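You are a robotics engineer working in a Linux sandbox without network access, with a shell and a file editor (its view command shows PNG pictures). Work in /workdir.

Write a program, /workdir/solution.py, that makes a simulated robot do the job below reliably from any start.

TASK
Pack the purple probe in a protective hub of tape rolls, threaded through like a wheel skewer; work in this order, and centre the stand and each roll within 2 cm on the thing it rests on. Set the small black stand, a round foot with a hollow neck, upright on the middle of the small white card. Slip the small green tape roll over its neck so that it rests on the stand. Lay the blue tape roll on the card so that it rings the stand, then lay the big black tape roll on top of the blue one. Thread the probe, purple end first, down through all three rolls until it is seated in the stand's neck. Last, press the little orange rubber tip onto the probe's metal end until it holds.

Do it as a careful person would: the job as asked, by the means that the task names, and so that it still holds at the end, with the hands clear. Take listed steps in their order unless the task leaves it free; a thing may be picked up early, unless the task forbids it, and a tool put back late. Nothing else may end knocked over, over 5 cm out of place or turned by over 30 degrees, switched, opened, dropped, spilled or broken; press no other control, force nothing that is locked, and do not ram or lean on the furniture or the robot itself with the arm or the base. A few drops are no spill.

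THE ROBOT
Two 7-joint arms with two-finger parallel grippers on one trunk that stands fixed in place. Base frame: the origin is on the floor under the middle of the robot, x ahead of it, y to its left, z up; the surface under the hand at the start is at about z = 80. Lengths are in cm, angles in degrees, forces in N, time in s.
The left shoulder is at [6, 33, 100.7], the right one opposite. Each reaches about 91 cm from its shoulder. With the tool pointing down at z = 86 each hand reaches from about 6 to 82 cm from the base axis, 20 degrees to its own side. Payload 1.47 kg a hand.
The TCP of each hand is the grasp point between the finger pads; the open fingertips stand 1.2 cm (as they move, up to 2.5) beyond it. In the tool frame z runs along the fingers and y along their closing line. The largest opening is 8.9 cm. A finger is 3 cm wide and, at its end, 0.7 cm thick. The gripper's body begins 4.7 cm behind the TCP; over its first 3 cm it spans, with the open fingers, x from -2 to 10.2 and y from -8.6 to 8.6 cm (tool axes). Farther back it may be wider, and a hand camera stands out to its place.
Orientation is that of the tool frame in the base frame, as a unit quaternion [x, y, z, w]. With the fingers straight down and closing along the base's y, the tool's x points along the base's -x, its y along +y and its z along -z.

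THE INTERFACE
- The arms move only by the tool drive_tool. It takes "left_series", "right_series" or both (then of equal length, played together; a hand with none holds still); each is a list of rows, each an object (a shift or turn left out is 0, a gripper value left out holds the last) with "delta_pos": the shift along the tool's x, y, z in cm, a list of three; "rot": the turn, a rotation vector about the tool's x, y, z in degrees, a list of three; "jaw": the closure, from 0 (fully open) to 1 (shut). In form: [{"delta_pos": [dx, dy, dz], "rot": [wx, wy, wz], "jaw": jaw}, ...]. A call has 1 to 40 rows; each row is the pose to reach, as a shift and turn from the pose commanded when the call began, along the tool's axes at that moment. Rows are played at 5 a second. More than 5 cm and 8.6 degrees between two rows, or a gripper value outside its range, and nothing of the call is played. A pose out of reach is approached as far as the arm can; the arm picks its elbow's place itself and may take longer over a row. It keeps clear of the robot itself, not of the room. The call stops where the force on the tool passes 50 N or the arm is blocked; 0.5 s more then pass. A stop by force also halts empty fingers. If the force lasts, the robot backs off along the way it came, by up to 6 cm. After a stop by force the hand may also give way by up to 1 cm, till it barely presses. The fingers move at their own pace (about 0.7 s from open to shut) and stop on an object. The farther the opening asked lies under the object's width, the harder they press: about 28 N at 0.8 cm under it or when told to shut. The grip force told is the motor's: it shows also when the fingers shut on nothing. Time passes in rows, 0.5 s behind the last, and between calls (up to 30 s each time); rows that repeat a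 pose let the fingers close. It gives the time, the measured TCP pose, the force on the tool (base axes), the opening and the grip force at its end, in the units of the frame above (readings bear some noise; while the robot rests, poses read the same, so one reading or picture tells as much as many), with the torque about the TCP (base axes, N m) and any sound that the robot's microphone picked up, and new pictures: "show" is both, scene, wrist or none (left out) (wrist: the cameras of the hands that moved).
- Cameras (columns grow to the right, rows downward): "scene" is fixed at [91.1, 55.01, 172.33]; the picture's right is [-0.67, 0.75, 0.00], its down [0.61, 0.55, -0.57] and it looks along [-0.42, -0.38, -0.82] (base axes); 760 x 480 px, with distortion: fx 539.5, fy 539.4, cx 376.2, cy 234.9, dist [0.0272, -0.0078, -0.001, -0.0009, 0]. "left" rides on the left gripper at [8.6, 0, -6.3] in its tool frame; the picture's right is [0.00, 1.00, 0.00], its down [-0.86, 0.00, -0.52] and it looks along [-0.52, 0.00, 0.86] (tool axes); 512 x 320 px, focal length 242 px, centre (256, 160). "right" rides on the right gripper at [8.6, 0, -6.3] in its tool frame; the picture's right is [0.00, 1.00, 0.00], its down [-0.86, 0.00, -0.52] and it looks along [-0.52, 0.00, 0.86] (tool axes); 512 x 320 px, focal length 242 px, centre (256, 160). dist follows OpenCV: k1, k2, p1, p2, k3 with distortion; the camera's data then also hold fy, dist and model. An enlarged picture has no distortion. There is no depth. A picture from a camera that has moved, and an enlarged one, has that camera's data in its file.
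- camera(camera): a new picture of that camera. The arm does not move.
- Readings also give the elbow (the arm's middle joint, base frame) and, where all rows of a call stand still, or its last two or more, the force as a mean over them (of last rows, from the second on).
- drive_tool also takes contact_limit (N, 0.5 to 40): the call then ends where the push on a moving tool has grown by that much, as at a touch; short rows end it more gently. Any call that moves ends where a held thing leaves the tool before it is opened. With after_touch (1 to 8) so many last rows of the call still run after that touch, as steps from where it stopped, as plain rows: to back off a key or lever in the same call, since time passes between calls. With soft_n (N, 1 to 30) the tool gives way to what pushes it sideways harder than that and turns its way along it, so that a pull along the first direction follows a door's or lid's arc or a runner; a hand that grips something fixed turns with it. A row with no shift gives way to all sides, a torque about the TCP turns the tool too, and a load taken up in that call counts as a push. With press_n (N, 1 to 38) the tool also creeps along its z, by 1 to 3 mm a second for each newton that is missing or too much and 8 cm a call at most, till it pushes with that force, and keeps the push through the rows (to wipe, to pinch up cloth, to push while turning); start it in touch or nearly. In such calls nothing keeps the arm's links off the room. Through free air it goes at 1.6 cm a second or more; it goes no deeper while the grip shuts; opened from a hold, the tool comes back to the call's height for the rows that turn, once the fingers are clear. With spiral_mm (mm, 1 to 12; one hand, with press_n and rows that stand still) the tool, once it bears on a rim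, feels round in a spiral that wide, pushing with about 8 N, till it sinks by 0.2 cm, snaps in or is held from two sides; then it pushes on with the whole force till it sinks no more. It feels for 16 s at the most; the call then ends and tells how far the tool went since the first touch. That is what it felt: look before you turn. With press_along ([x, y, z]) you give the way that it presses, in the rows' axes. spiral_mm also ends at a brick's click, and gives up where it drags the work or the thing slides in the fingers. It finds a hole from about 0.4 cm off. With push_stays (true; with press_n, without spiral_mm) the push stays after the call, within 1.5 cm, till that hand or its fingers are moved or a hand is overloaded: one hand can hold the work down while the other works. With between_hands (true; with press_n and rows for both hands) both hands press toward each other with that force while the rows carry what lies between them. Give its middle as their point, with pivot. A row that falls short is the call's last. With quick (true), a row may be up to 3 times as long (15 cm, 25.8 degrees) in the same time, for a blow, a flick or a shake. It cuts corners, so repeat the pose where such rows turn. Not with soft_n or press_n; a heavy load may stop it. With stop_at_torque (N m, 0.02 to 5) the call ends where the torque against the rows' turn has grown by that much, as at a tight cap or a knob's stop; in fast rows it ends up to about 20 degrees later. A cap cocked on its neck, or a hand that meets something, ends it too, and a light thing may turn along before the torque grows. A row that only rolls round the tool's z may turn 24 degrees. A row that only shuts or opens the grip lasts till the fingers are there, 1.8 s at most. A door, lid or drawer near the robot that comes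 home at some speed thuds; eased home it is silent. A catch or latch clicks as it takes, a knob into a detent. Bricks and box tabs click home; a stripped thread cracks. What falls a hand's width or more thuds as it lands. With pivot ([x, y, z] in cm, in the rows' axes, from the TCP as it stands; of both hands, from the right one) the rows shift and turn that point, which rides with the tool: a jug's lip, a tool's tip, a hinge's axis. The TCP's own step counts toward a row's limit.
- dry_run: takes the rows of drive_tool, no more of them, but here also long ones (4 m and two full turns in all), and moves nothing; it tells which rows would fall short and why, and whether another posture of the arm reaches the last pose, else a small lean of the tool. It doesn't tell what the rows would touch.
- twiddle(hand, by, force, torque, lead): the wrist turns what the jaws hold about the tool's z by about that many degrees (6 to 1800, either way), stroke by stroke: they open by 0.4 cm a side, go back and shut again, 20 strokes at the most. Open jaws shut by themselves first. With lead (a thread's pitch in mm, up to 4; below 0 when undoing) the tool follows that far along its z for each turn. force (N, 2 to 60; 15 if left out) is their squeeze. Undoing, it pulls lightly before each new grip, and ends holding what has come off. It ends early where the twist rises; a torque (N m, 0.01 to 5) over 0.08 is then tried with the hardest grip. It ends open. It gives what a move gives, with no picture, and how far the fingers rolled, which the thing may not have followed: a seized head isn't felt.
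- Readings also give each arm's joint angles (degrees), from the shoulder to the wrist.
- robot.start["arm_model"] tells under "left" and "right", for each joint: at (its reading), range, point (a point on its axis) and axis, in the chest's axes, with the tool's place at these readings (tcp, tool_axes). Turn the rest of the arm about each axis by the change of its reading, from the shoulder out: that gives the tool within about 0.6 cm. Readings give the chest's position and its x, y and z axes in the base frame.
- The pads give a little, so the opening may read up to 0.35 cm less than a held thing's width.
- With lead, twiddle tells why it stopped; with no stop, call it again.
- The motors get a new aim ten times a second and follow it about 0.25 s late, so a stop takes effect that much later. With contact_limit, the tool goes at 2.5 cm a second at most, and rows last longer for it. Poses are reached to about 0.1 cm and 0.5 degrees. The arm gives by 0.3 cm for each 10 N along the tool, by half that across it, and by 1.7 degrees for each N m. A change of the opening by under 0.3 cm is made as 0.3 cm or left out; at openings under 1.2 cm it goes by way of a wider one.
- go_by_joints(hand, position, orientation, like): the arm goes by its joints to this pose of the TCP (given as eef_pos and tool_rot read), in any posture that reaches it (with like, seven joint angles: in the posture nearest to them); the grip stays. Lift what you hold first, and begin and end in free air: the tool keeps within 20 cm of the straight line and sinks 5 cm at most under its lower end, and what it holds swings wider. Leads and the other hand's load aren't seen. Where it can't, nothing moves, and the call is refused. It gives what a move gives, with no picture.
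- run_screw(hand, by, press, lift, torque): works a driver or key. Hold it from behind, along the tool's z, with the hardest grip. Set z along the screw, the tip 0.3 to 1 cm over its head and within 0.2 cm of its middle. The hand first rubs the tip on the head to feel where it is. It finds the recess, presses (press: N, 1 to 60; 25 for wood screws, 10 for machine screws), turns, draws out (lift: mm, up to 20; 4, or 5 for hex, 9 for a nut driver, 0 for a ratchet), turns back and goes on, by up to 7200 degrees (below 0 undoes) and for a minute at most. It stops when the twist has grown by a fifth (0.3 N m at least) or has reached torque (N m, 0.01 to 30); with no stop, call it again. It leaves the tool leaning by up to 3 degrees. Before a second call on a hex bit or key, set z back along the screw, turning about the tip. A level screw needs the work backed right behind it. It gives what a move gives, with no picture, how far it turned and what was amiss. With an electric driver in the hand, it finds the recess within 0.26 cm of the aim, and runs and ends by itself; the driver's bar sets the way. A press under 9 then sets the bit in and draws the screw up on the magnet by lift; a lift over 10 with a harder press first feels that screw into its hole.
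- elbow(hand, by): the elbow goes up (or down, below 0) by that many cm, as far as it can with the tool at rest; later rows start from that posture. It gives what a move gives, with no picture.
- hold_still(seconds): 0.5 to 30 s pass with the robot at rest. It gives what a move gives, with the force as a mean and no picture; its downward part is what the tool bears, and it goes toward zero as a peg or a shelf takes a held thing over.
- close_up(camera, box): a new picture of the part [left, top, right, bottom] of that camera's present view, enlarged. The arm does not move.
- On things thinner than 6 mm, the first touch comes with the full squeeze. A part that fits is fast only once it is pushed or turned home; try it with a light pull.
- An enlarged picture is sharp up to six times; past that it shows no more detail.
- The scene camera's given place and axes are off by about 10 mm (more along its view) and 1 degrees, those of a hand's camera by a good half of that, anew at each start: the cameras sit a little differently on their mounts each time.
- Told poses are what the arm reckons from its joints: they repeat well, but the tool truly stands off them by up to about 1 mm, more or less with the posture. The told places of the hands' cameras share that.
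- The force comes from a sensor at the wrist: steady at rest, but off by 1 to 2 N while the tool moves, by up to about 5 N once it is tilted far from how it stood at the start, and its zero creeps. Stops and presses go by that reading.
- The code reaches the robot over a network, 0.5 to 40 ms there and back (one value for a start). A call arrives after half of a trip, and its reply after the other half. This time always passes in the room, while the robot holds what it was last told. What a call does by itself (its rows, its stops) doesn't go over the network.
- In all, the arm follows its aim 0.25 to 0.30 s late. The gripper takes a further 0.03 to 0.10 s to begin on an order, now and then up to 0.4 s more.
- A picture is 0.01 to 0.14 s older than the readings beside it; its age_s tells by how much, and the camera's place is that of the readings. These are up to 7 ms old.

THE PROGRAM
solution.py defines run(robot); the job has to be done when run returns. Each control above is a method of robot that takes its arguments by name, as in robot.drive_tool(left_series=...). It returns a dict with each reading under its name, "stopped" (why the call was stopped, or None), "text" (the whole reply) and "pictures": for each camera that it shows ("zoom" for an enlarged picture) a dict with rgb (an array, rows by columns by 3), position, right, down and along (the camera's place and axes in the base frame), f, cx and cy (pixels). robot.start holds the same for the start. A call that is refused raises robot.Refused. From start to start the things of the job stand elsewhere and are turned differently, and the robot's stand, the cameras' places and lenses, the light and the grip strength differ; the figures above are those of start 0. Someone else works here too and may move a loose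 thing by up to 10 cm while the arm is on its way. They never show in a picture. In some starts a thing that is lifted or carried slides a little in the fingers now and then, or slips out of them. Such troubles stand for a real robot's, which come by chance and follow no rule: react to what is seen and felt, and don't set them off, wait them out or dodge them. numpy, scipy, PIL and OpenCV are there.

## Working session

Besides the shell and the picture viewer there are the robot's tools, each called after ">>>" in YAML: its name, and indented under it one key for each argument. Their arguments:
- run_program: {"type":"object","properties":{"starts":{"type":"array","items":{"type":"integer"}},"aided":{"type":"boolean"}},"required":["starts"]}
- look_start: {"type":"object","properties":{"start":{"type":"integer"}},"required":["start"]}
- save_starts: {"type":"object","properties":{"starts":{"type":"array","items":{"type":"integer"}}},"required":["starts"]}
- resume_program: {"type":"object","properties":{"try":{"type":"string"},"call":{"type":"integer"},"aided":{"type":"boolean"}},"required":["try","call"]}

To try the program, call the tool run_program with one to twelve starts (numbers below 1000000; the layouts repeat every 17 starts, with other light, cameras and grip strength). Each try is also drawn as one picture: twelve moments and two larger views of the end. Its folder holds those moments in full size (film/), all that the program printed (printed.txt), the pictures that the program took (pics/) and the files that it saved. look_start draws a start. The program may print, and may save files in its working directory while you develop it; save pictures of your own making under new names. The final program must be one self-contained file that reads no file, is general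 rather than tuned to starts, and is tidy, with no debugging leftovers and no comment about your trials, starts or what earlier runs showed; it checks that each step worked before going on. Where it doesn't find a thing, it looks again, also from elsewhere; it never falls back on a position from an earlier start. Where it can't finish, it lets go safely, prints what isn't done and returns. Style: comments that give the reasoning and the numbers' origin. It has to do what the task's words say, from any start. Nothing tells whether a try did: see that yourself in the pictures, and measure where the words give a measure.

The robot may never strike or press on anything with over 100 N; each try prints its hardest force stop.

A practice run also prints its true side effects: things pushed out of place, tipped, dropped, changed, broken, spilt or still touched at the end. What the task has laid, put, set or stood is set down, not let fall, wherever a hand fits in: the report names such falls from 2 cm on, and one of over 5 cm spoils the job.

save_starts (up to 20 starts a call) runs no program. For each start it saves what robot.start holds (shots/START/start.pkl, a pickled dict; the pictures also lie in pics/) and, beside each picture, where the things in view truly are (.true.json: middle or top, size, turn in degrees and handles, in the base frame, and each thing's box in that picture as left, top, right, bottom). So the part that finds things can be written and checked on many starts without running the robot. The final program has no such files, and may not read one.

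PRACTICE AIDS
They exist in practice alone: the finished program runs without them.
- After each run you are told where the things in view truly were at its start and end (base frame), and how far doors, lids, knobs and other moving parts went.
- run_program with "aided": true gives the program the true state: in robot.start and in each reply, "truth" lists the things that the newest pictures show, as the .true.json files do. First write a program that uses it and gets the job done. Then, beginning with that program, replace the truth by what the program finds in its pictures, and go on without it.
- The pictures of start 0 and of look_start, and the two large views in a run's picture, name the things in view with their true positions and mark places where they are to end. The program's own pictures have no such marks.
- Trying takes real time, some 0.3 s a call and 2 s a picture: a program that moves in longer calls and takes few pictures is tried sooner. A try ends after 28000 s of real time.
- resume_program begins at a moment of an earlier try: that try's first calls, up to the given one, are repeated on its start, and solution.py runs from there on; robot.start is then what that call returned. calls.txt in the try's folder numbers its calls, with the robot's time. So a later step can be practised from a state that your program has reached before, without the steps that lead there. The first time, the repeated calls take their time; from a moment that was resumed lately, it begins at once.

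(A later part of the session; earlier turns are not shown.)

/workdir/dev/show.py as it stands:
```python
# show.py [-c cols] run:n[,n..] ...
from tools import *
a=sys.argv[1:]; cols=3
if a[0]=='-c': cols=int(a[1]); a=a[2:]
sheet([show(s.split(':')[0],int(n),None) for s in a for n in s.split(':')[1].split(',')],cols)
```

```bash
cd /workdir; cat dev/src/f_cell.py
```

```text
# ---------------------------------------------------------------------------- the work cell

# How far a first guess may be off (three shifts, three turns) for a thing that rests flat on a
# known level, and for one that may lie anyhow.
RESTING = [1.5, 1.5, 0.02, 0.05, 0.05, 6]
LOOSE = [1.5, 1.5, 1.5, 12, 12, 12]
SEEN, CLEAR = 0.6, 0.75  # shares of an outline that must lie on edges; chance gives about a third
BENCH_LOW, BENCH_HIGH = np.array([28.0, -70.0]), np.array([84.0, 70.0])  # what the hands can reach
MARGIN = 1.5  # room kept to everything on the way


class Stuck(Exception):
    """The job can't go on."""


class Cell:
    """What is known of the bench, and the looking and moving that rest on it."""

    def __init__(self, robot):
        self.robot, self.reply = robot, robot.start
        self.things = make_things()
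        self.card, self.stand, self.green, self.blue, self.black, self.probe, self.tip = self.things
        self.arms = self.left, self.right = Arm(self, "left"), Arm(self, "right")
        self.table = 80.0  # as told; the first camera calibration measures it
        self.fixtures = []

    # -- room

    def solids(self, skip=()):
        held = [arm.load for arm in self.arms]
        return self.fixtures + [(thing.solid, thing.pose) for thing in self.things
                                if thing.pose and thing not in held and thing not in skip]

    def room(self, points, skip=()):
        """The least distance of these points from the fixtures and the things; the card lies flat."""
        points = points[points[:, 2] < max(self.table + 20, points[:, 2].min() + 3)]
        return min([solid.distance(pose.to_local(points)).min()
                    for solid, pose in self.solids((self.card, *skip))], default=np.inf)

    def skin(self, arm):
        skin = hand_skin(arm.width)
        return np.vstack([skin, arm.in_hand.to_world(arm.load.skin)]) if arm.load else skin

    def route(self, arm, goal):
        """Rows that go up, across and down, no higher than needed; None if the arm has no such way.

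        Going across, an empty hand stays over anything that may be loose on the bench, and a load
        over the flat things. Near its ends the way may be as tight as the ends are.
        """
        start, skin = arm.pose, self.skin(arm)
        floor = self.table + (3.0 if arm.load else 7.0)
        margin = MARGIN + (2.5 if arm.load and arm.grip.makeshift else 0)
        ends = [(end.p, self.room(end.to_world(skin))) for end in (start, goal)]

        def roomy(pose):
            needed = min([margin] + [room - 0.1 + 0.1 * norm(pose.p - p) for p, room in ends])
            return self.room(pose.to_world(skin)) >= needed

        short = norm(goal.p - start.p) < 6 and norm(rotvec(start.R.T @ goal.R)) < 20
        for height in min(start.p[2], goal.p[2]) + np.array([0, 1, 2, 3, 4.5, 6, 8, 10, 13, 16, 20]):
            over_start, over_goal = (end + max(height - end.p[2], 0) * UP for end in (start, goal))
            ways = []
            for long_way in (False, True):
                across = between(over_start, over_goal, 2.5, long_way)
                path = [*between(start, over_start, 2)[:40 * (height > start.p[2])], *across,
                        *between(over_goal, goal, 2)[:40 * (height > goal.p[2])]]
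                high = short or all(pose.to_world(skin)[:, 2].min() >= floor for pose in across[:-1])
                if high and all(map(roomy, path)) and arm.follow(path) is not None:
                    return path
        return None

    def park(self, arm):
        """Take the hand out to its own side, beside the bench's front edge."""
        rest = Pose([30, 48 * arm.side, 108], attitude(110 * arm.side))
        if norm(arm.pose.p - rest.p) > 2:
            self.rise(arm)
            arm.swing_to(rest)

    def rise(self, arm):
        """Up to where a move by the joints, which may sag 5 cm, stays clear of everything."""
        here = arm.pose
        if here.p[2] < self.table + 24:
            clear = Pose([min(here.p[0], 55), here.p[1], self.table + 26], here.R)
            arm.drive(self.route(arm, clear) or between(here, clear, 2))

    def travel(self, arm, goal):
        """Bring the hand to a pose in free air."""
        other = self.arms[arm is self.left]
        if other.side * (other.pose.p[1] - goal.p[1]) < 60:
            self.park(other)
        path = self.route(arm, goal)
        # On long ways the elbow drifts round; an empty hand doesn't let it go past 70 degrees.
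        if path is None or (not arm.load and abs(arm.follow(path)[2]) > 70):
            self.rise(arm)
            height = max(goal.p[2], self.table + 26)
            arm.swing_to(Pose([min(goal.p[0], 58), goal.p[1], height], goal.R))
            path = self.route(arm, goal)
        if path is None or not arm.drive(path) or norm(arm.pose.p - goal.p) > 1:
            raise Setback(f"the {arm.name} hand did not get where it should")

    # -- finding things

    def confirm(self, arm, thing, seed, needed=SEEN):
        """Measure the thing in a close picture if it is about where the seed says."""
        views = [arm.snap(seed.to_world(thing.points))]
        pose, share = fit(thing, seed, views, RESTING)
        # Rims that lie 0.35 cm apart may be taken for each other, so a poor fit is begun anew nearby.
        for shift in fan((90, 6)) if share < 0.85 else []:
            found = fit(thing, seed + 0.4 * shift, views, RESTING)
            pose, share = found if found[1] > share + 0.03 else (pose, share)
        found = fit(thing, seed, views, LOOSE)
        pose, share = found if found[1] > share + 0.12 else (pose, share)
        if share > needed:
            thing.pose = pose
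        return share > needed

    def guesses(self, thing, view):
        """Poses in which a wide picture may show the thing resting on the bench."""
        if thing is self.card:
            seeds = card_seeds(view, BENCH_LOW, BENCH_HIGH, self.table)
        elif thing is self.probe:
            seeds = probe_seeds(thing, view, self.table)
        elif thing is self.tip:
            seeds = [laid_flat(Pose(points.mean(0)), self.table) for points in coloured(thing, view, self.table)]
        else:
            seeds = ring_seeds(thing, view, BENCH_LOW, BENCH_HIGH, self.table)
        return [seed for seed in seeds if self.on_bench(thing.middle(seed))][:8]

    def on_bench(self, point):
        """Whether the point is over the open bench top, within reach."""
        under = np.r_[point[:2], self.table + 1]
        return (np.all((point[:2] > BENCH_LOW) & (point[:2] < BENCH_HIGH))
                and all(solid.distance(pose.to_local(under)) > 0 for solid, pose in self.fixtures))

    def spot(self, arm, thing, view):
        """Pick the thing out of a wide picture, and confirm it; one picture has to be a clear one."""
        found = sorted((fit(thing, seed, [view], RESTING) for seed in self.guesses(thing, view)), key=lambda f: -f[1])
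        return any(self.confirm(arm, thing, pose, CLEAR) for pose, share in found[:3] if share > 0.3)

    def look(self, arm, thing):
        """Measure the thing from where the hand is: where it was, or else anywhere in view."""
        return bool(thing.pose and self.confirm(arm, thing, thing.pose)) or self.spot(arm, thing, arm.snap())

    def lookouts(self, near=None):
        """Move a hand from one high view of the bench to the next, and yield it at each."""
        places = [(62, 22), (62, -22), (46, 0), (48, 42), (48, -42)]
        if near is not None:
            places = [np.clip(near[:2], (42, -50), (64, 50))] + sorted(places, key=lambda p: norm(p - near[:2]))
        for yaw, tilt, distance in ((180, 31, 38), (90, 15, 34), (270, 15, 34)):
            for x, y in places:
                arm = self.left if y >= 0 else self.right
                pose = arm.aimed_at(np.array([x, y, self.table]), attitude(yaw, tilt), distance, off_axis=31)
                if arm.strain(arm.posture(pose)) < 4:
                    self.travel(arm, pose)
                    yield arm

    def views_around(self, place):
        """Look at a place from above and from the sides that the arm gets to, yielding it each time."""
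        arm = self.left if place[1] >= 0 else self.right
        facing, skin = rot([0, 0, heading(arm.model_points[0] - place)]), hand_skin(arm.width)
        for side in fan((0, 1), (30, 4)):
            poses = [arm.aimed_at(place, swing(UP, facing @ side) @ attitude(yaw, 31), 34, off_axis=31)
                     for yaw in range(0, 360, 30)]
            cost, pose = min(((arm.strain(arm.posture(pose)) + norm(rotvec(arm.pose.R.T @ pose.R)) / 200, pose)
                              for pose in poses if self.room(pose.to_world(skin)) > 3),
                             key=lambda option: option[0], default=(np.inf, None))
            if cost < 6:
                self.travel(arm, pose)
                yield arm

    def examine(self, thing, place):
        """Find how the thing lies near that place, be it tilted or on top of others."""
        views, bundles, seeds = [], [], []
        for arm in self.views_around(place):
            view = arm.snap()
            if thing.rings:
                views.append(view)
                seeds += outline_seeds(thing, view, place)[:4]
                continue
            patch = min(coloured(thing, view, place[2]), key=lambda p: norm(p.mean(0) - place), default=None)
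            if patch is not None and norm(patch.mean(0) - place) < 10:
                views.append(arm.snap(patch.mean(0) + 0.7 * thing.height * np.array(fan((90, 4)))))
                bundles.append(unit(patch - view.pose.p))
        if bundles and thing is self.probe:
            middle, line = meeting_point(views, bundles, place), common_line(bundles)
            seeds = [thing.about(middle + shift * axis, axis) for axis in (line, -line) for shift in (-1, 0.5, 2)]
            seeds += probe_seeds(thing, views[0], self.table)
        elif bundles:
            middle = meeting_point(views, bundles, place)
            seeds = [thing.about(middle, axis) for axis in fan((0, 1), (45, 6), (90, 10), (135, 6))]
        found = sorted((fit(thing, seed, views, LOOSE, reach=1.2) for seed in seeds), key=lambda f: -f[1])
        poses = [fit(thing, pose, views, LOOSE)[0] for pose, _ in found[:4] if self.on_bench(thing.middle(pose))]
        share, pose = max(((agreement(thing, pose, views), pose) for pose in poses),
                          key=lambda f: f[0], default=(0, None))
        if share > SEEN:
            thing.pose = self.settled(thing, pose)
        return share > SEEN

    def settled(self, thing, pose):
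        """A pose that is nearly flat on the bench, standing or lying, made exactly so. A roll has
        two like faces; its top is the one that looks up, or else toward the robot."""
        middle, axis = thing.middle(pose), pose.axis
        if thing in (self.green, self.blue, self.black) and axis @ (UP - 0.1 * X) < 0:
            axis = -axis
        flat, level = (UP, thing.height / 2) if axis[2] > 0.7 else (unit(axis * [1, 1, 0]), thing.radius)
        if angle(axis, flat) < 4 and abs(middle[2] - self.table - level) < 0.5:
            middle, axis = np.r_[middle[:2], self.table + level], flat
        return thing.about(middle, axis)

    def search(self, thing):
        """Look all over the bench for a thing whose place isn't known, first where it was lost."""
        tried = []
        for arm in self.lookouts(thing.last_place):
            view = arm.snap()
            # One picture doesn't tell how the tip lies, nor whether the probe is propped up.
            if thing not in (self.probe, self.tip) and self.spot(arm, thing, view):
                return
            places = [patch.mean(0) for patch in coloured(thing, view, self.table)] if thing.hue else []
            if thing.last_place is not None and thing is not self.card:
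                places = sorted(places, key=lambda place: norm(place - thing.last_place)) + [thing.last_place]
            for place in (np.r_[place[:2], self.table + 2] for place in places):
                if self.on_bench(place) and all(norm(place - other) > 4 for other in tried):
                    tried.append(place)
                    if self.examine(thing, place):
                        return
        raise Stuck(f"the {thing.name} is nowhere to be seen")

    def find_fixtures(self, view):
        """Place the bench's fixtures by the stop knob, the only red disc 3 cm across."""
        for points in patches(view, "red", self.table + KNOB_HEIGHT, 6, 14):
            middle = points.mean(0)
            if norm(points - middle).max() < 2.4 and np.all(middle[:2] < BENCH_HIGH + 5):
                foot = middle - KNOB_HEIGHT * UP
                self.fixtures = [(solid, pose + foot) for solid, pose in FIXTURES]

    def survey(self):
        """Calibrate both cameras, then find the fixtures and every thing."""
        if not any(self.look(arm, self.card) for arm in self.arms):
            self.search(self.card)
        # An arm's own errors grow as it stretches, so the nearer one measures the bench's level.
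        near, far = self.arms if self.card.pose.p[1] > 0 else self.arms[::-1]
        self.calibrate(near, table_slack=0.05)
        self.calibrate(far, table_slack=0.005)
        for arm in self.lookouts():
            if not self.fixtures:
                self.find_fixtures(arm.snap())
            missing = [thing for thing in self.things if not thing.pose]
            if self.fixtures and missing:
                view = arm.snap()
                missing = [thing for thing in missing if not self.spot(arm, thing, view)]
            if self.fixtures and not missing:
                return
        if not self.fixtures:
            raise Stuck("the bench's fixtures could not be placed")

    # -- calibrating

    def card_edges(self, arm):
        """The card's edges in a picture, whatever the error of the camera's told pose."""
        view, slack = arm.snap(), [1, 1, 1, 2, 2, 2]
        for seed in [self.card.pose] + card_seeds(view, BENCH_LOW, BENCH_HIGH, self.table):
            pose, share = fit(self.card, fit(self.card, seed, [view], slack, reach=1.5)[0], [view], slack)
            if share > SEEN and self.on_bench(pose.p):
                if norm(pose.p - self.card.pose.p) > 3:
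                    self.card.pose = laid_flat(pose, self.table)
                places, planes, _, clear, _ = find_edges(self.card, pose, view, 0.15)
                true = (np.abs(np.sum(planes * (places - view.pose.p), axis=1)) < 0.06) & (clear > 0.9)
                return view.told, pose.to_local(places[true]), planes[true] @ view.pose.R
        return None

    def calibrate(self, arm, table_slack):
        """Find how the camera truly sits on the hand: so that it sees one card from every side.

        Turns about the upright give its place across the tool, tilts its place along the tool,
        and two heights part its direction from its place. The fingertips stay 9 cm up.
        """
        for _ in range(3):
            self.card.pose = laid_flat(self.card.pose, self.table)
            middle, sightings = self.card.pose.p, []
            away = middle - arm.model_points[0]
            # Beyond 58 cm from the shoulder the hand leans in, which gains 0.6 cm a degree.
            lean = rot(unit(np.cross(away, UP)) * np.clip((norm(away[:2]) - 58) / 0.6, 0, 28))
            for turn, tilt, height in ((-100, 0, 24), (-100, 25, 14), (-100, 0, 10), (0, 0, 10), (100, 0, 10),
                                       (100, 25, 14), (100, 0, 24)):
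                R = lean @ attitude(heading(away) + 180 + arm.side * turn, tilt)
                pose = Pose(middle - R[:, 2] * height / lean[2, 2], R)
                if arm.strain(arm.posture(pose)) < 4:
                    self.travel(arm, pose)
                    sightings.append(self.card_edges(arm))
            sightings = [sighting for sighting in sightings if sighting]

            def unpack(x):
                return Pose(x[:3], rot(x[3:6])), Pose(self.card.pose.p + x[6:9], rot([0, 0, x[9]]) @ self.card.pose.R)

            def misses(x):
                mount, card = unpack(x)
                return np.concatenate([np.sum(planes * (told @ mount).to_local(card.to_world(places)), axis=1)
                                       for told, places, planes in sightings])

            # The mount is off by some 0.6 cm and 0.6 degrees. A picture's 70 places share the arm's
            # error of 0.05 cm, so each weighs a quarter.
            if len(sightings) >= 4:
                x = least_squares(lambda x: np.r_[misses(x) / 0.2, x[:6] / 0.6, x[8] / table_slack], np.zeros(10)).x
                if misses(x).std() < 0.07:
                    arm.mount, self.card.pose = unpack(x)
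                    self.table = self.card.pose.p[2]
                    return
            self.card.lose()
            self.search(self.card)
        raise Stuck(f"the {arm.name} camera could not be calibrated")
```

```bash
cd /workdir; cat dev/src/g_job.py
```

```text
# ---------------------------------------------------------------------------- handling

TOUCH = 3.0  # a push that is felt for sure: the reading is off by 1 to 2 N while the tool moves


def holding(in_hand, base, yaw):
    """The tool pose that stands a thing, which sits so in the hand, upright on that point."""
    R = attitude(yaw) @ swing(in_hand.axis, -UP)
    return Pose(base - R @ in_hand.p, R)


class Handler(Cell):
    """Taking things, watching them in the fingers, and letting them go."""

    def __init__(self, robot):
        super().__init__(robot)
        self.bad_grasps = []  # tool poses in which a grasp has failed

    def grasps(self, thing, grip, opening):
        """Tool poses in which the thing can be held, with what each costs beyond reach and room.

        It is held in the middle of the pads, or as far toward their lowest corner as it takes to
        keep the fingers 0.15 cm over the bench.
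        """
        pose, reach = thing.pose, finger_reach(grip.width)
        spot = pose.along(grip.height)
        for yaw, tilt, side in product(np.arange(0, 360, 7.5), grip.tilts, {grip.offset, -grip.offset}):
            R = swing(UP, pose.axis) @ attitude(heading(pose.axis) + yaw, tilt)
            if angle(R[:, 2], -UP) < 70:
                corner = np.array([np.clip(-15 * R[2, 0], -1.5, 1.5), 0, 1.15])
                headroom = spot[2] - R[2, 1] * side - abs(R[2, 1]) * (opening / 2 + 0.7) - self.table - 0.15
                inset = max(1 + headroom / (R @ corner)[2], 0)
                if inset < 0.82:
                    tool = Pose(spot - R @ ([0, side, reach - 1.15] + inset * corner), R)
                    failures = sum(norm(tool.p - bad.p) < 1.5 and norm(rotvec(R.T @ bad.R)) < 25
                                   for bad in self.bad_grasps)
                    yield tool, abs(tilt - grip.tilts[0]) / 60 + 4 * inset ** 2 + failures

    def cheapest(self, options, skip=()):
        """The best of (arm, tool poses, skin, cost, result) by reach, room and turn of the hand."""
        rated = []
        for arm, poses, skin, cost, result in options:
            cost += norm(rotvec(arm.pose.R.T @ poses[0].R)) / 400
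            room = min(self.room(pose.to_world(skin), skip) for pose in poses)
            if room > 0.15 and cost < np.inf and poses[0].to_world(skin)[:, 2].min() > self.table - 0.05:
                rated.append((cost + 3 * max(1 - room / 2.5, 0) ** 2, arm, poses, result))
        best = np.inf, None
        for cost, arm, poses, result in sorted(rated, key=lambda option: option[0]):
            if cost < best[0]:
                cost += max(arm.strain(arm.posture(pose)) for pose in poses)
                best = min(best, (cost, result), key=lambda option: option[0])
        if best[1] is None:
            raise NoRoom("there is no room for the hand")
        return best[1]

    def plan_grasp(self, thing, goal):
        """Choose the arm and the grasp; given a goal, the arm has to stand the thing there too."""
        options, at_goal = [], {}
        for rank, grip in enumerate(grip for grip in thing.grips if goal is None or not grip.makeshift):
            for opening, penalty in ((grip.opening, 0), (grip.width + 1.0, 1)):
                skin = hand_skin(opening)
                for arm, (tool, cost) in product(self.arms, self.grasps(thing, grip, opening)):
                    in_hand = tool.inverse @ thing.pose
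                    kind = arm, grip, round(in_hand.axis[0], 2), round(in_hand.p[1], 1)
                    if kind not in at_goal:
                        at_goal[kind] = 0 if goal is None else min(
                            arm.strain(arm.posture(holding(in_hand, goal, yaw))) for yaw in range(0, 360, 45))
                    cost += 2.5 * rank + penalty + at_goal[kind] + norm(tool.p - arm.model_points[0]) / 40
                    poses = [tool, tool + -3 * tool.axis, tool + -9 * tool.axis]
                    options.append((arm, poses, skin, cost, (arm, tool, grip, opening)))
        return self.cheapest(options, skip=[thing])

    def pick(self, thing, goal=None):
        """Take the thing and lift it off; gives the arm that holds it."""
        for _ in range(4):
            if not thing.pose:
                self.search(thing)
            arm, tool, grip, opening = self.plan_grasp(thing, goal)
            tool = self.close_in(arm, thing, tool, opening)
            if tool and self.grab(arm, thing, grip, tool):
                return arm
            self.back_off(arm)
        if thing.pose:
            thing.lose()
        raise Setback(f"the {thing.name} could not be taken")

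    def close_in(self, arm, thing, tool, opening):
        """Measure the thing from afar and again with the fingers just over it, since someone may
        move it meanwhile. Gives the grasp, mended by what was seen, or None if it no longer suits."""
        planned = thing.pose
        clearance = (planned.to_world(thing.points) @ -tool.axis).max() + tool.along(2.5) @ tool.axis
        self.travel(arm, tool + -(8 + thing.radius / 2) * tool.axis)
        arm.jaw(opening)
        for back in (min(clearance + 0.8, 5), None):
            if not self.look(arm, thing):
                thing.lose()
                return None
            if norm(thing.middle() - thing.middle(planned)) > 1.5 or angle(thing.pose.axis, planned.axis) > 12:
                return None
            mended = Pose(thing.pose.p, swing(planned.axis, thing.pose.axis) @ planned.R) @ planned.inverse @ tool
            if back:
                arm.line(mended + -back * tool.axis, contact_limit=5)
        return mended

    def grab(self, arm, thing, grip, tool):
        """The last of the way by feel, shut, and check by the opening that the thing is held."""
        opening = arm.width
        blocked = arm.feel(tool, 5) and norm(arm.pose.p - tool.p) > 0.4
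        if not blocked:
            arm.jaw(0)
        if blocked or abs(arm.width - grip.width) > 0.4:
            arm.jaw(opening)
            self.bad_grasps.append(tool)
            return False
        # Shutting has drawn the part between the pads to their middle, and square to them.
        seen = arm.pose.inverse @ thing.pose
        spot, axis = seen.along(grip.height), unit(seen.axis * [1, 0, 1])
        spot[1] = np.sign(spot[1]) * grip.offset
        arm.load, arm.grip = thing, grip
        arm.in_hand = Pose(spot - grip.height * axis, swing(seen.axis, axis) @ seen.R)
        arm.line(arm.pose + UP, step=0.5)
        return True

    def back_off(self, arm, distance=9.0):
        """Draw the empty fingers straight back till the camera overlooks what they left."""
        here = arm.pose
        arm.line(here + -min(distance, max(self.table + 24 - here.p[2], 0) / -here.axis[2]) * here.axis)

    def look_in_hand(self, arm):
        """Measure how the load sits now, and tell whether it could be made out. It can only slide
        along the pads and turn between them; the 0.2 cm across them are the camera's own error."""
        thing, tool, expected = arm.load, arm.pose, arm.carried
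        view = arm.snap(expected.to_world(thing.points))
        slack = [0.4, 0.2, 0.4, 1.5, 5, 1.5]
        pose, share = fit(thing, expected, [view], slack, axes=tool.R)
        if share < 0.7:
            pads = Pose(tool.along(1.5), tool.R)
            for drop, turn in product((0, 0.8, 1.6), (0, -10, 10, -22, 22)):
                slid = Pose(pads.p - drop * UP, pads.R @ rot([0, turn, 0])) @ pads.inverse @ expected
                found = fit(thing, slid, [view], slack, axes=tool.R)
                pose, share = found if found[1] > share + 0.1 else (pose, share)
        if share > 0.45:
            arm.in_hand = tool.inverse @ pose
        return share > 0.45

    def release(self, arm):
        """Open a little, so as to push nothing beside the fingers, and draw back."""
        thing, arm.load = arm.load, None
        thing.pose = arm.carried
        arm.jaw(arm.width + (0.7 if arm.grip.offset else 1.6))
        self.back_off(arm)

    def put_down(self, arm):
        """Set the load on a free spot nearby that both arms reach. The probe is laid down, and so is
        the tip if the hand holds it crosswise."""
        thing, skin, here = arm.load, self.skin(arm), arm.load.middle(arm.carried)
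        axis = arm.in_hand.axis
        rest = swing(axis, -UP if thing.rings or angle(axis, -UP) < 40 else axis * [1, 1, 0])
        size = max(thing.radius, thing.height / 2)
        spots = [spot for spot in self.fixtures[0][1].p + FREE_SPOTS
                 if self.room(spot[None] + UP) > size + 4 and norm(spot - self.card.pose.p) > size + 13]

        def cost(spot):
            stretch = max(norm((spot - each.model_points[0])[:2]) for each in self.arms)
            return norm(spot - here) / 20 + max(stretch - 60, 0) / 4

        options = []
        for spot, yaw in product(sorted(spots, key=cost)[:12], range(0, 360, 30)):
            R = attitude(yaw) @ rest
            tool = Pose(spot - R @ thing.middle(arm.in_hand), R)
            tool += (self.table - tool.to_world(skin)[:, 2].min()) * UP
            options.append((arm, [tool, tool + 6 * UP], skin, cost(spot), tool))
        tool = self.cheapest(options)
        self.travel(arm, tool + 3.5 * UP)
        arm.feel(tool + -1.5 * UP, TOUCH)
        self.release(arm)
        thing.lose()

    def set_aside(self, thing, spare=()):
        """Move the thing to a free spot. If no hand gets at it, its tallest neighbour goes first."""
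        try:
            arm = self.pick(thing)
        except NoRoom:
            neighbours = [other for other in (self.green, self.blue, self.black, self.probe)
                          if other.pose and other not in (thing, *spare)
                          and norm((other.middle() - thing.middle())[:2]) < 14]
            if not neighbours:
                raise Stuck(f"no hand gets at the {thing.name}") from None
            neighbour = max(neighbours, key=lambda other: other.top()[2])
            self.set_aside(neighbour, (thing, *spare))
            self.search(neighbour)
            thing.lose()
            return self.set_aside(thing, (neighbour, *spare))
        # The probe may droop when it is held by an end, so it first goes well over the hub.
        if thing is self.probe and arm.pose.p[2] > self.table + 6:
            arm.line(arm.pose + 9 * UP)
        self.put_down(arm)


# ---------------------------------------------------------------------------- the job

WELL = 0.8  # height of the floor of the stand's neck
SPIGOT = 1.0  # how far the probe's end goes into the rubber tip
ROUNDS = 24  # six steps, and three more attempts for each


class Step:
    """A thing to be put on its support's axis, with its base `seat` over the support's base.

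    It comes in `lift` higher, may be let go `gap` over its seat, and is in place within `off_centre`
    and `tilt`.
    """

    def __init__(self, words, thing, support, seat, lift, gap, off_centre, tilt):
        self.words, self.thing, self.support = words, thing, support
        self.seat, self.lift, self.gap, self.off_centre, self.tilt = seat, lift, gap, off_centre, tilt

    def base(self, lift=0.0):
        """The support's top is the part that is seen best, and the one that has to be met."""
        return np.r_[self.support.top()[:2], self.support.pose.p[2] + self.seat + lift]

    def done(self):
        if not (self.thing.pose and self.support.pose):
            return False
        miss = self.thing.pose.p - self.base()
        return norm(miss[:2]) < self.off_centre and abs(miss[2]) < 0.5 and angle(self.thing.pose.axis, UP) < self.tilt


class Job(Handler):
    """The steps of the job, and the loop that takes up the first one that isn't done."""

    def __init__(self, robot):
        super().__init__(robot)
        card, stand, green, blue, black, probe, tip = self.things
        self.steps = [
            # The stand is black like the fingers, so a slide in them shows only as an early touch.
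            Step("set the stand on the card", stand, card, 0.1, 3.0, 1.3, 1.2, 4),
            # Its core meets the foot's cone 1.3 cm up. It comes in 1 cm over the neck.
            Step("slip the green roll over its neck", green, stand, 1.3, 5.2, 0.6, 0.9, 8),
            # No finger fits between the two rolls: the inner one lands on the green roll while the
            # blue one still has 1.5 cm to go. Lying flat, it is at most 1.1 cm off centre.
            Step("lay the blue roll round the stand", blue, stand, 0.0, 6.5, 1.9, 1.4, 4),
            Step("lay the black roll on the blue one", black, blue, blue.height, 4.0, 0.4, 1.2, 4),
            # It comes in 1 cm over the black roll, and may lean 5 degrees in the neck.
            Step("seat the probe in the neck", probe, stand, WELL, 7.5, 0.7, 0.9, 8),
            Step("press the rubber tip onto the probe", tip, probe, probe.height - SPIGOT, 3.2, 0, 0.9, 15),
        ]

    # -- placing

    def plan_yaw(self, arm, step):
        """The hand's yaw for the step. Its fingers may come as near to the hub as the step needs."""
        skin = hand_skin(arm.width + 1)
        options = [(arm, [holding(arm.in_hand, step.base(up), yaw) for up in (0, step.lift + 1)], skin, 0, [yaw])
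                   for yaw in range(0, 360, 15)]
        return self.cheapest(options, skip=self.things[:self.things.index(step.thing)])[0]

    def inspect_support(self, arm, support, hover):
        """Stop near the hover pose, where the load doesn't hide the support, and measure that."""
        skin = self.skin(arm)
        level = rot([0, 0, yaw_and_lean(hover.R)[0]])
        shifts = product((0, 3, 6, -3, -6), (0, 3, -3, 6, -6, 9, -9), (0, 3, 6))
        rated = []
        for pose in (hover + level @ shift for shift in sorted(shifts, key=norm)):
            camera = arm.camera(pose)
            places = trace(camera, support.pose.to_world(support.outlines[0].points), 24)[0]
            share = camera.shows(places, support, support.pose).mean()
            if self.room(pose.to_world(skin)) > 0.7 and arm.strain(arm.posture(pose)) < np.inf:
                rated.append((share, pose))
                if share > 0.9:
                    break
        self.travel(arm, max(rated, key=lambda option: option[0])[1] if rated else hover)
        if not self.look(arm, support):
            self.travel(arm, hover + 10 * UP)
            if not self.look(arm, support):
                for thing in self.things[:self.things.index(arm.load)]:
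                    thing.lose()
                raise Setback(f"the {support.name} is not where it was")

    def hover(self, arm, step, yaw):
        """Bring the load upright over its seat, however it sits in the fingers by now."""
        base = step.base(step.lift)
        for _ in range(4):
            self.travel(arm, holding(arm.in_hand, base, yaw))
            if arm.load is not self.stand and not self.look_in_hand(arm):
                raise Setback(f"the {arm.load.name} is not to be made out in the fingers")
            if norm(arm.carried.p - base) < 0.8 and angle(arm.carried.axis, UP) < 4:
                return
        raise Setback(f"the {arm.load.name} keeps shifting in the fingers")

    def set_down(self, arm, step):
        """Lower the load onto its seat by feel; let go only if it touches down where it should.

        The tightest fit leaves 0.2 cm. After two goes at the measured place, six more go round it.
        """
        for shift in [0 * X] * 2 + fan((90, 6)):
            planned, yaw = step.support.pose, self.plan_yaw(arm, step)
            self.inspect_support(arm, step.support, holding(arm.in_hand, step.base(step.lift), yaw))
            if not all(earlier.done() for earlier in self.steps[:self.steps.index(step)]):
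                raise Setback(f"the {step.support.name} has been moved")
            if norm(step.support.pose.p - planned.p) > 1.5:
                continue
            self.hover(arm, step, yaw)
            over = holding(arm.in_hand, step.base(step.lift) + 0.3 * shift, yaw)
            arm.line(over)
            if arm.feel(over + -(step.lift + 1.2) * UP, TOUCH) and arm.carried.p[2] < step.base(step.gap)[2]:
                self.release(arm)
                step.thing.pose = Pose([*step.thing.pose.p[:2], step.base()[2]])
                return
            arm.line(over)
        raise Setback(f"the {step.thing.name} does not go down onto the {step.support.name}")

    def nudge(self, step):
        """Push a roll that has caught on the stand's foot to the middle, with the fingers' edge."""
        thing, skin = step.thing, hand_skin(0)
        miss = (thing.middle() - step.base()) * [1, 1, 0]
        fingertips = step.base(0.5 + finger_reach(0)) + (thing.radius + 1.5) * unit(miss)
        options = []
        for arm, turn in product(self.arms, (0, 180)):
            end = Pose(fingertips, attitude(heading(miss) + turn))
            start = end + miss + unit(miss)
            options.append((arm, [start, start + 8 * UP, end], skin, 0, (arm, start, end)))
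        arm, start, end = self.cheapest(options, skip=[thing])
        self.travel(arm, start + 8 * UP)
        arm.jaw(0)
        if not arm.feel(start, TOUCH):
            arm.feel(end, 5)
        arm.line(start)
        self.back_off(arm)
        arm.jaw(OPEN)
        thing.lose()

    # -- pressing the tip on

    def sight_probe(self, arm, heights, slack):
        """Measure the seated probe, which stands upright on its flat foot, with its end at the one
        of these heights that suits the picture best. Tells whether it could be made out."""
        probe = self.probe
        view = arm.snap(probe.pose.to_world(probe.points[probe.points[:, 2] > BARREL - 2]))
        seeds = [Pose([*probe.pose.p[:2], z - probe.height]) for z in heights]
        pose, share = max((fit(probe, seed, [view], [slack, slack, 0.02, 0.3, 0.3, 0.1], reach)
                           for seed, reach in product(seeds, (0.6, 1.2))), key=lambda found: found[1])
        if share > SEEN:
            probe.pose = pose
        return share > SEEN

    def start_tip(self, arm, step):
        """Line the held tip up over the probe's end, and push it on.

        Its mouth takes the end from 0.1 cm off, under 8 to 10 N. Both are measured from one place,
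        so that the camera's errors cancel. Where the tip lands on its rim, a picture of that contact
        tells what is left; the arm's own scatter is as large, so it may take several goes.
        """
        probe, yaw = self.probe, self.plan_yaw(arm, step)
        self.hover(arm, step, yaw)
        if not self.sight_probe(arm, [self.table + self.card.height + WELL + probe.height], 0.7):
            probe.lose()
            raise Setback("the probe's end is not to be made out")
        for shift in (0, 0, 0, 0, 0.1, -0.1, 0.1, -0.1, 0.2, -0.2):
            arm.line_up(holding(arm.in_hand, probe.top() + 0.5 * UP + shift * attitude(yaw)[:, 0], yaw))
            touched = not arm.line(arm.pose + -3.5 * UP, step=0.15, contact_limit=11)
            self.look_in_hand(arm)
            if touched and arm.carried.p[2] < probe.top()[2] - SPIGOT / 2:
                return
            self.sight_probe(arm, [arm.carried.p[2] if touched else probe.top()[2]], 0.3)
            arm.line(arm.pose + (probe.top()[2] + 0.5 - arm.carried.p[2]) * UP)
        raise Setback("the rubber tip does not go onto the probe")

    def tip_holds(self, arm):
        """Try the tip with a light pull: if it holds, the probe comes up with it."""
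        pressed = arm.pose
        self.sight_probe(arm, [self.probe.top()[2]], 0.3)
        seated = self.probe.pose
        arm.line(pressed + 0.5 * UP, step=0.25)
        self.sight_probe(arm, self.probe.top()[2] + np.array([0, arm.pose.p[2] - pressed.p[2]]), 0.06)
        lifted, self.probe.pose = self.probe.pose, seated
        arm.feel(pressed + -0.3 * UP, TOUCH)
        return lifted.p[2] > seated.p[2] + 0.2

    def press_on(self, arm, step):
        """Push the tip home, harder each time till it holds."""
        self.start_tip(arm, step)
        for force in (16, 20, 25):
            arm.line(arm.pose + -2.5 * UP, step=0.15, contact_limit=force)
            if self.tip_holds(arm):
                return self.release(arm)
        self.release(arm)
        self.tip.lose()
        raise Stuck("the rubber tip sits on the probe but was not seen to hold")

    # -- the whole

    def next_step(self):
        """The first step that isn't done. What was lost is looked for, from the outside of the hub
        inward, since the outer parts hide the inner ones."""
        for thing in self.things[::-1]:
            if not thing.pose:
                self.search(thing)
        return next((step for step in self.steps if not step.done()), None)

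    def do(self, step):
        """Take the thing to its seat, and look at it there."""
        later = [other.thing for other in self.steps[self.steps.index(step) + 1:-1] if other.done()]
        if later:
            return self.set_aside(max(later, key=lambda thing: thing.top()[2]))
        try:
            arm = self.pick(step.thing, step.base(step.lift + 1))
        except NoRoom:
            if step.thing is self.blue and norm((self.blue.middle() - step.base())[:2]) < 1.5:
                return self.nudge(step)
            return self.set_aside(step.thing)
        (self.press_on if step.thing is self.tip else self.set_down)(arm, step)
        if not self.confirm(arm, step.thing, step.thing.pose):
            step.thing.lose()

    def work(self):
        self.survey()
        for _ in range(ROUNDS):
            try:
                for arm in self.arms:
                    if arm.load:
                        self.put_down(arm)
                step = self.next_step()
                if step is None:
                    return
                self.do(step)
                print(f"{step.words}: {'done' if step.done() else 'not yet'}")
            except Setback as setback:
                print(f"{setback}; trying again")
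        raise Stuck("too many attempts came to nothing")

    def let_go(self):
        """Set down whatever is still held, if need be straight under the hand, and take the hands away."""
        for arm in self.arms:
            with suppress(Setback):
                if arm.load:
                    self.put_down(arm)
            with suppress(Setback):
                if arm.load:
                    arm.feel(arm.pose + (self.table - arm.pose.p[2]) * UP, TOUCH)
                    self.release(arm)
            with suppress(Setback):
                self.park(arm)


def run(robot):
    job = Job(robot)
    try:
        job.work()
    except (Stuck, Setback, robot.Refused) as reason:
        print(f"Stopped: {reason}.")
    job.let_go()
    undone = [step.words for step in job.steps if not step.done()]
    print(f"Not done: {'; '.join(undone)}." if undone else "All steps are done.")
```

```bash
cd /workdir; ls runs | tail -20; cat dev/hook.py; cat dev/x_twist.py; cat dev/lg.sh; cat dev/tools.py; cat dev/ed.py; cat dev/build.py; ls shots
```

```text
018_start15
018_start3
018_start6
018_start8
019_start0
019_start2
019_start5
019_start6
019_start7
020_start0
020_start5
020_start6
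020_start7
020_start9
021_start10
021_start11
021_start13
021_start14
021_start16
021_start2


# ======================= development hook (not part of the final program)
import pickle as _pickle, time as _time
_NAMES=dict(zip(['card','stand','green roll','blue roll','black roll','probe','rubber tip'],['test log card','probe stand','insulating tape','masking tape','duct tape','touch probe','rubber tip']))
_S=dict(T={},n=0,job=None,fits=[],calls=0)
_log=open('log.txt','w')
def _p(*a): print('%6.1f'%(_S['job'].reply['time_s'] if _S['job'] else 0),'c%d'%_S['calls'],*a,file=_log,flush=True)
np.set_printoptions(suppress=True,precision=2,linewidth=200)
class _Robot:
    def __init__(s,r): s.r=r; s.start=r.start; s.Refused=r.Refused
    def __getattr__(s,k):
        f=getattr(s.r,k)
        def g(**kw):
            try: r=f(**kw)
            except s.Refused as e: _p('REFUSED',k,{a:np.round(b,2).tolist() if a!='hand' and 'series' not in a else '' for a,b in kw.items()},e); raise
            _S['calls']+=1
            for t in r.get('truth') or []: _S['T'][t['name']]=t
            if k in('drive_tool','go_by_joints','elbow'):
                h=kw.get('hand') or [x for x in kw if x.endswith('series')][0][:-7]; rows=kw.get(h+'_series',[])
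                print('%6.1f'%r['time_s'],'c%d'%_S['calls'],'    mv',h[0],len(rows),' '.join('%s=%s'%(k[:7],v) for k,v in kw.items() if k in('contact_limit','press_n','spiral_mm')),np.array(r[h+'_eef_pos']),'w',r[h+'_width'],'F',np.array(r[h+'_force']).round(1),'J',np.array(r[h+'_joint angles']).round().astype(int),(r['stopped'] or '')[:100].replace('the force on the tool changed by as much as was asked','TOUCH'),file=_log,flush=True)
            return r
        return g
_snap=Arm.snap
def _snap2(s,points=None):
    v=_snap(s,points); _S['n']+=1; v.n=_S['n']; v.T=dict(_S['T']); v.tool=s.pose
    d=dict(rgb=np.clip(v.rgb/s.gains+.5,0,255).astype(np.uint8),gains=s.gains,pose=(v.pose.p,v.pose.R),f=v.focal,c=v.centre+.5,tool=(s.pose.p,s.pose.R),width=s.width,T=v.T,arm=s.name,
           blockers=[(b.boxes,b.tubes,p.p,p.R) for b,p in v.blockers])
    _pickle.dump(d,open('v%03d.pkl'%v.n,'wb')); return v
Arm.snap=_snap2
_fit=fit
def fit(thing,seed,views,slack,reach=0.6,axes=np.eye(3)):
    import sys
    pose,q=_fit(thing,seed,views,slack,reach,axes); who=sys._getframe(1).f_code.co_name
    k=1
    while who in('<genexpr>','<listcomp>'): k+=1; who=sys._getframe(k).f_code.co_name
    v=views[-1]; t=v.T.get(_NAMES[thing.name]); m=thing.middle(pose)
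    _S['fits'].append(dict(n=v.n,ns=[w.n for w in views],name=thing.name,who=who,seed=(seed.p,seed.R),pose=(pose.p,pose.R),q=q,slack=list(slack),axes=axes))
    if who not in('card_edges','spot','<lambda>','sorted','agreement') and not (who=='examine' and reach>1) and not (who in('look_in_hand','confirm') and q<0.6 and v.n==_S.get('lastn')):
        _S['lastn']=v.n
        _p('  fit v%d'%v.n,who,thing.name,'q %.2f'%q,m,'tilt %.1f'%angle(pose.axis,UP),'moved',m-thing.middle(seed),('ERR %s ttilt %s'%(m-t['centre'],t.get('tilt'))) if t else '')
    return pose,q
_agree=agreement
def agreement(thing,pose,views):
    q=_agree(thing,pose,views); _p('      agree %.2f'%q); return q
def _trace(cls,name):
    f=getattr(cls,name)
    def g(s,*a,**k):
        _p('>',name,*[getattr(x,'name','') for x in a]); t=_time.process_time()
        try: r=f(s,*a,**k)
        except Exception as e: _p('<',name,'RAISED',repr(e)); raise
        if name in('calibrate',): _p('   mount',a[0].mount.p,rotvec(a[0].mount.R),'table %.2f'%s.table)
        if name=='plan_grasp': _p('   grasp',r[0].name,r[1].p,np.array(yaw_and_lean(r[1].R)[0]),yaw_and_lean(r[1].R)[1],r[2].height,r[3],'cpu %.1f'%(_time.process_time()-t))
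        if name=='find_fixtures' and s.fixtures: _p('   knob',s.fixtures[0][1].p)
        if name in('examine','plan_yaw','grab','tip_holds'): _p('   ->',r)
        return r
    setattr(cls,name,g)
for _n in 'calibrate search examine find_fixtures plan_grasp pick grab plan_yaw inspect_support release set_down put_down set_aside press_on tip_holds'.split(): _trace(Job,_n)
def _P(p): return None if p is None else (p.p,p.R)
def _dump(s):
    d=dict(table=s.table,knob=s.fixtures[0][1].p if s.fixtures else None,things=[_P(t.pose) for t in s.things],
           arms=[(_P(a.mount),a.load.name if a.load else None,_P(a.in_hand),a.load.grips.index(a.grip) if a.load else 0) for a in s.arms],reply={k:v for k,v in s.reply.items() if k!='pictures'})
    _pickle.dump(d,open('state_c%03d.pkl'%_S['calls'],'wb'))
def _dumping(name):
    f=getattr(Job,name)
    def g(s,*a,**k): _dump(s); return f(s,*a,**k)
    setattr(Job,name,g)
for _n in 'pick set_down press_on'.split(): _dumping(_n)
def resumed(robot,run,call):
    class R: pass
    r=_Robot(robot); r.start=_pickle.load(open('/workdir/runs/%s/start.pkl'%run,'rb')); _pickle.dump(r.start,open('start.pkl','wb'))
    job=Job(r); d=_pickle.load(open('/workdir/runs/%s/state_c%03d.pkl'%(run,call),'rb')); Q=lambda t: None if t is None else Pose(*t)
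    job.reply=d['reply']; job.table=d['table']; job.fixtures=[(so,po+d['knob']) for so,po in FIXTURES]; _S['calls']=call
    for t,p in zip(job.things,d['things']): t.pose=Q(p)
    for a,(m,l,g,k) in zip(job.arms,d['arms']): a.mount,a.in_hand,a.load=Q(m),Q(g),{t.name:t for t in job.things}.get(l); a.grip=a.load.grips[k] if a.load else None
    return job
_init=Job.__init__
def _init2(s,r): _init(s,r); _S['job']=s
Job.__init__=_init2
_run=run
def run(robot):
    _pickle.dump(robot.start,open('start.pkl','wb'))
    try: _run(_Robot(robot))
    finally: _pickle.dump(_S['fits'],open('fits.pkl','wb')); _log.close()

def start_tip(self, arm, step):
    probe, yaw = self.probe, self.plan_yaw(arm, step)
    self.hover(arm, step, yaw)
    self.sight_probe(arm, [self.table + self.card.height + WELL + probe.height], 0.7)
    k=int(self.robot.start['left_eef_pos'][0]*100)
    for i in range(10):
        arm.line_up(holding(arm.in_hand, probe.top() + 0.5 * UP, yaw))
        touched = not arm.line(arm.pose + -3.5 * UP, step=0.15, contact_limit=11)
        self.look_in_hand(arm)
        if touched and arm.carried.p[2] < probe.top()[2] - SPIGOT / 2:
            print('go',i,'in at once'); return
        if (i+k)%2: 
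            arm.line(arm.pose + -2.5 * UP, step=0.15, contact_limit=15); v='harder'
        else:
            here=arm.pose; c=arm.carried.p
            path=[Pose(c-d*UP,rot([0,0,a]))@(here+-c) for d,a in zip(np.r_[0.1,0.2,np.linspace(0.25,2.0,26)],np.r_[0,0,np.abs((np.arange(26)*7+21)%56-28)-7])]
            arm.drive(path,contact_limit=12); v='twist'
        self.look_in_hand(arm)
        ok=arm.carried.p[2] < probe.top()[2] - SPIGOT / 2
        print('go',i,v,'IN' if ok else 'no','%.2f'%(probe.top()[2]-arm.carried.p[2]),'tilt %.1f'%angle(arm.carried.axis,UP))
        if ok: return
        self.sight_probe(arm, [arm.carried.p[2] if touched else probe.top()[2]], 0.3)
        arm.line(arm.pose + (probe.top()[2] + 0.5 - arm.carried.p[2]) * UP)
    raise Setback("the rubber tip does not go onto the probe")
Job.start_tip=start_tip
#!/bin/bash
# lg.sh run from-pattern count [m|j]
awk "/$2/{f=1} f" /workdir/runs/$1/log.txt | grep -v "> park" | { [ -n "$4" ] && cat || grep -v "    mv"; } | { [ "$4" = j ] && cat || sed 's/ J \[[^]]*\]//'; } | sed 's/  */ /g; s/\[ /[/g; s/ \]/]/g; s/stopped in row//; s/(.* hand)://; s/; the commanded.*//; s/^ *[0-9.]* c/c/; s/ fit v/ v/; s/ moved \[[^]]*\]//' | cut -c1-150 | head -${3:-40}
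import sys; sys.path.insert(0,'/workdir/dev')
from core import *
import pickle, json, glob
from mont import mont
NAMES=dict(zip(['card','stand','green roll','blue roll','black roll','probe','rubber tip'],['test log card','probe stand','insulating tape','masking tape','duct tape','touch probe','rubber tip']))
def truth_pose(th,T):
    t=T[NAMES[th.name]]; c=np.array(t['centre'],float)
    if th.name=='probe' and t['tilt']>60: R=swing(UP,-X)
    else: R=rot([0,0,t['yaw'] if th.name=='card' else 0])
    return Pose(c-R[:,2]*th.height/2,R)
def overlay(view,items,zoom=2,gamma=0.7,reach=0.1,crop=True):
    im=np.clip(view.rgb[:,:,::-1],0,255); im=(255*(im/255)**gamma).astype(np.uint8)
    allp=np.vstack([view.project(p.to_world(o.points)) for th,p in items for o in th.outlines])
    if crop:
        c=(allp.min(0)+allp.max(0))/2; h=max((allp.max(0)-allp.min(0)).max()*0.58,8); zoom=200/h
        M=np.array([[zoom,0,200-zoom*c[0]],[0,zoom,200-zoom*c[1]]]); size=(400,400)
    else:
        M=np.array([[zoom,0,0],[0,zoom,0.]]); size=tuple(int(v) for v in view.size*zoom)
    im=cv2.warpAffine(im,M,size,flags=cv2.INTER_CUBIC)
    for th,p in items:
        for o in th.outlines:
            pl,n=trace(view,p.to_world(o.points)); ok=view.shows(pl,th,p)&(p.to_local(pl)[:,2]>o.root)
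            for u,k in zip(view.project(pl)@M[:,:2].T+M[:,2],ok):
                if abs(u).max()<5000: cv2.circle(im,(int(u[0]*16),int(u[1]*16)),14,(0,255,255) if k else (0,0,255),-1,cv2.LINE_AA,4)
    return im
def label(im,*lines):
    for i,s in enumerate(lines): cv2.putText(im,s,(3,13+14*i),0,0.43,(0,0,0),3); cv2.putText(im,s,(3,13+14*i),0,0.43,(255,255,255),1)
    return im

def load_view(run,n):
    d=pickle.load(open('/workdir/runs/%s/v%03d.pkl'%(run,n),'rb'))
    R=d['pose'][1]
    pic=dict(rgb=d['rgb'],f=d['f'],cx=d['c'][0],cy=d['c'][1],position=d['pose'][0],right=R[:,0],down=R[:,1],along=R[:,2])
    bl=[(Solid(boxes=b,tubes=t),Pose(p,R_)) for b,t,p,R_ in d['blockers']]
    v=View(pic,d['gains'],Pose(),bl); v.T=d['T']; v.tool=Pose(*d['tool']); v.width=d['width']; v.n=n; v.arm=d['arm']
    return v
def own(v,things):
    """swap pickled solids for the things' own ones"""
    out=[]
    for s,p in v.blockers:
        for th in things:
            if len(s.boxes)==len(th.solid.boxes) and (not s.tubes and not th.solid.tubes or s.tubes and th.solid.tubes and abs(s.tubes[0][1]-th.solid.tubes[0][1])<(0.7 if th.name in('rubber tip','probe') else 0.05) and abs(s.tubes[0][3]-th.solid.tubes[0][3])<0.02): s=th.solid
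        out.append((s,p))
    v.blockers=out; return v
THINGS=make_things(); BY={t.name:t for t in THINGS}
def fits(run): return pickle.load(open('/workdir/runs/%s/fits.pkl'%run,'rb'))
def sheet(ims,cols,out='/workdir/pics/a.png'):
    h=max(i.shape[0] for i in ims); w=max(i.shape[1] for i in ims)
    M=np.zeros(((len(ims)+cols-1)//cols*h,cols*w,3),np.uint8)
    for k,i in enumerate(ims): M[k//cols*h:k//cols*h+i.shape[0],k%cols*w:k%cols*w+i.shape[1]]=i
    cv2.imwrite(out,M)
def show(run,n,k=0,crop=False,name=None):
    v=own(load_view(run,n),THINGS); f=[f for f in fits(run) if f['n']==n and name in(None,f['name'])]
    if not f: return label(np.ascontiguousarray((255*np.clip(v.rgb[:,:,::-1]/255,0,1)**.7).astype(np.uint8)),'%s v%d'%(run,n))
    f=max(f,key=lambda f:f['q']) if k is None else f[k]
    return label(overlay(v,[(BY[f['name']],Pose(*f['pose']))],zoom=1,crop=crop),'%s v%d %s q%.2f'%(run,n,f['who'],f['q']))
def sub(f,a,b):
    p='/workdir/dev/src/'+f; s=open(p).read(); assert s.count(a)==1,(f,s.count(a),a); open(p,'w').write(s.replace(a,b))
def between(f,a,b,new):
    p='/workdir/dev/src/'+f; s=open(p).read(); assert s.count(a)==1,(f,a); i=s.index(a); j=s.index(b,i); open(p,'w').write(s[:i]+new+s[j:])
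import glob,sys
src=''.join(open(f).read() for f in sorted(glob.glob('/workdir/dev/src/[a-y]_*.py')))
open('/workdir/dev/core.py','w').write(src)
if len(sys.argv)>1:
    extra=''.join(open(f).read() for f in sys.argv[1:] if f!='final')
    open('/workdir/solution.py','w').write(src+extra)
0
1
10
11
12
13
14
15
16
2
3
4
5
6
7
8
9
```

```bash
cd /workdir; dev/lg.sh 021_start13 "." 40; cd dev; python3 show.py -c 3 021_start13:1,2,3,4,5,6
```

```text
c2 v2 confirm card q 0.53 [73.65 61.81 80.05] tilt 0.0 ERR [20.65 66.61 0.05] ttilt 0
c2 v2 confirm card q 0.95 [73.82 62.02 79.98] tilt 1.4 ERR [20.82 66.82 -0.02] ttilt 0
c2 > calibrate left
c19 > search card
c22 v11 confirm card q 0.44 [70.63 59.43 80.05] tilt 0.0 ERR [17.63 64.23 0.05] ttilt 0
c22 v11 confirm card q 0.88 [70.59 59.1 80.48] tilt 7.9 ERR [17.59 63.9 0.48] ttilt 0
c36 > search card
c39 v20 confirm card q 0.49 [70.68 59.43 80.05] tilt 0.0 ERR [17.68 64.23 0.05] ttilt 0
c39 v20 confirm card q 0.88 [70.57 59.09 80.52] tilt 8.0 ERR [17.57 63.89 0.52] ttilt 0
c55 > search card
c58 v29 confirm card q 0.49 [70.67 59.41 80.05] tilt 0.0 ERR [17.67 64.21 0.05] ttilt 0
c58 v29 confirm card q 0.90 [70.56 59.07 80.52] tilt 8.2 ERR [17.56 63.87 0.52] ttilt 0
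c58 < calibrate RAISED Stuck('the left camera could not be calibrated')
```

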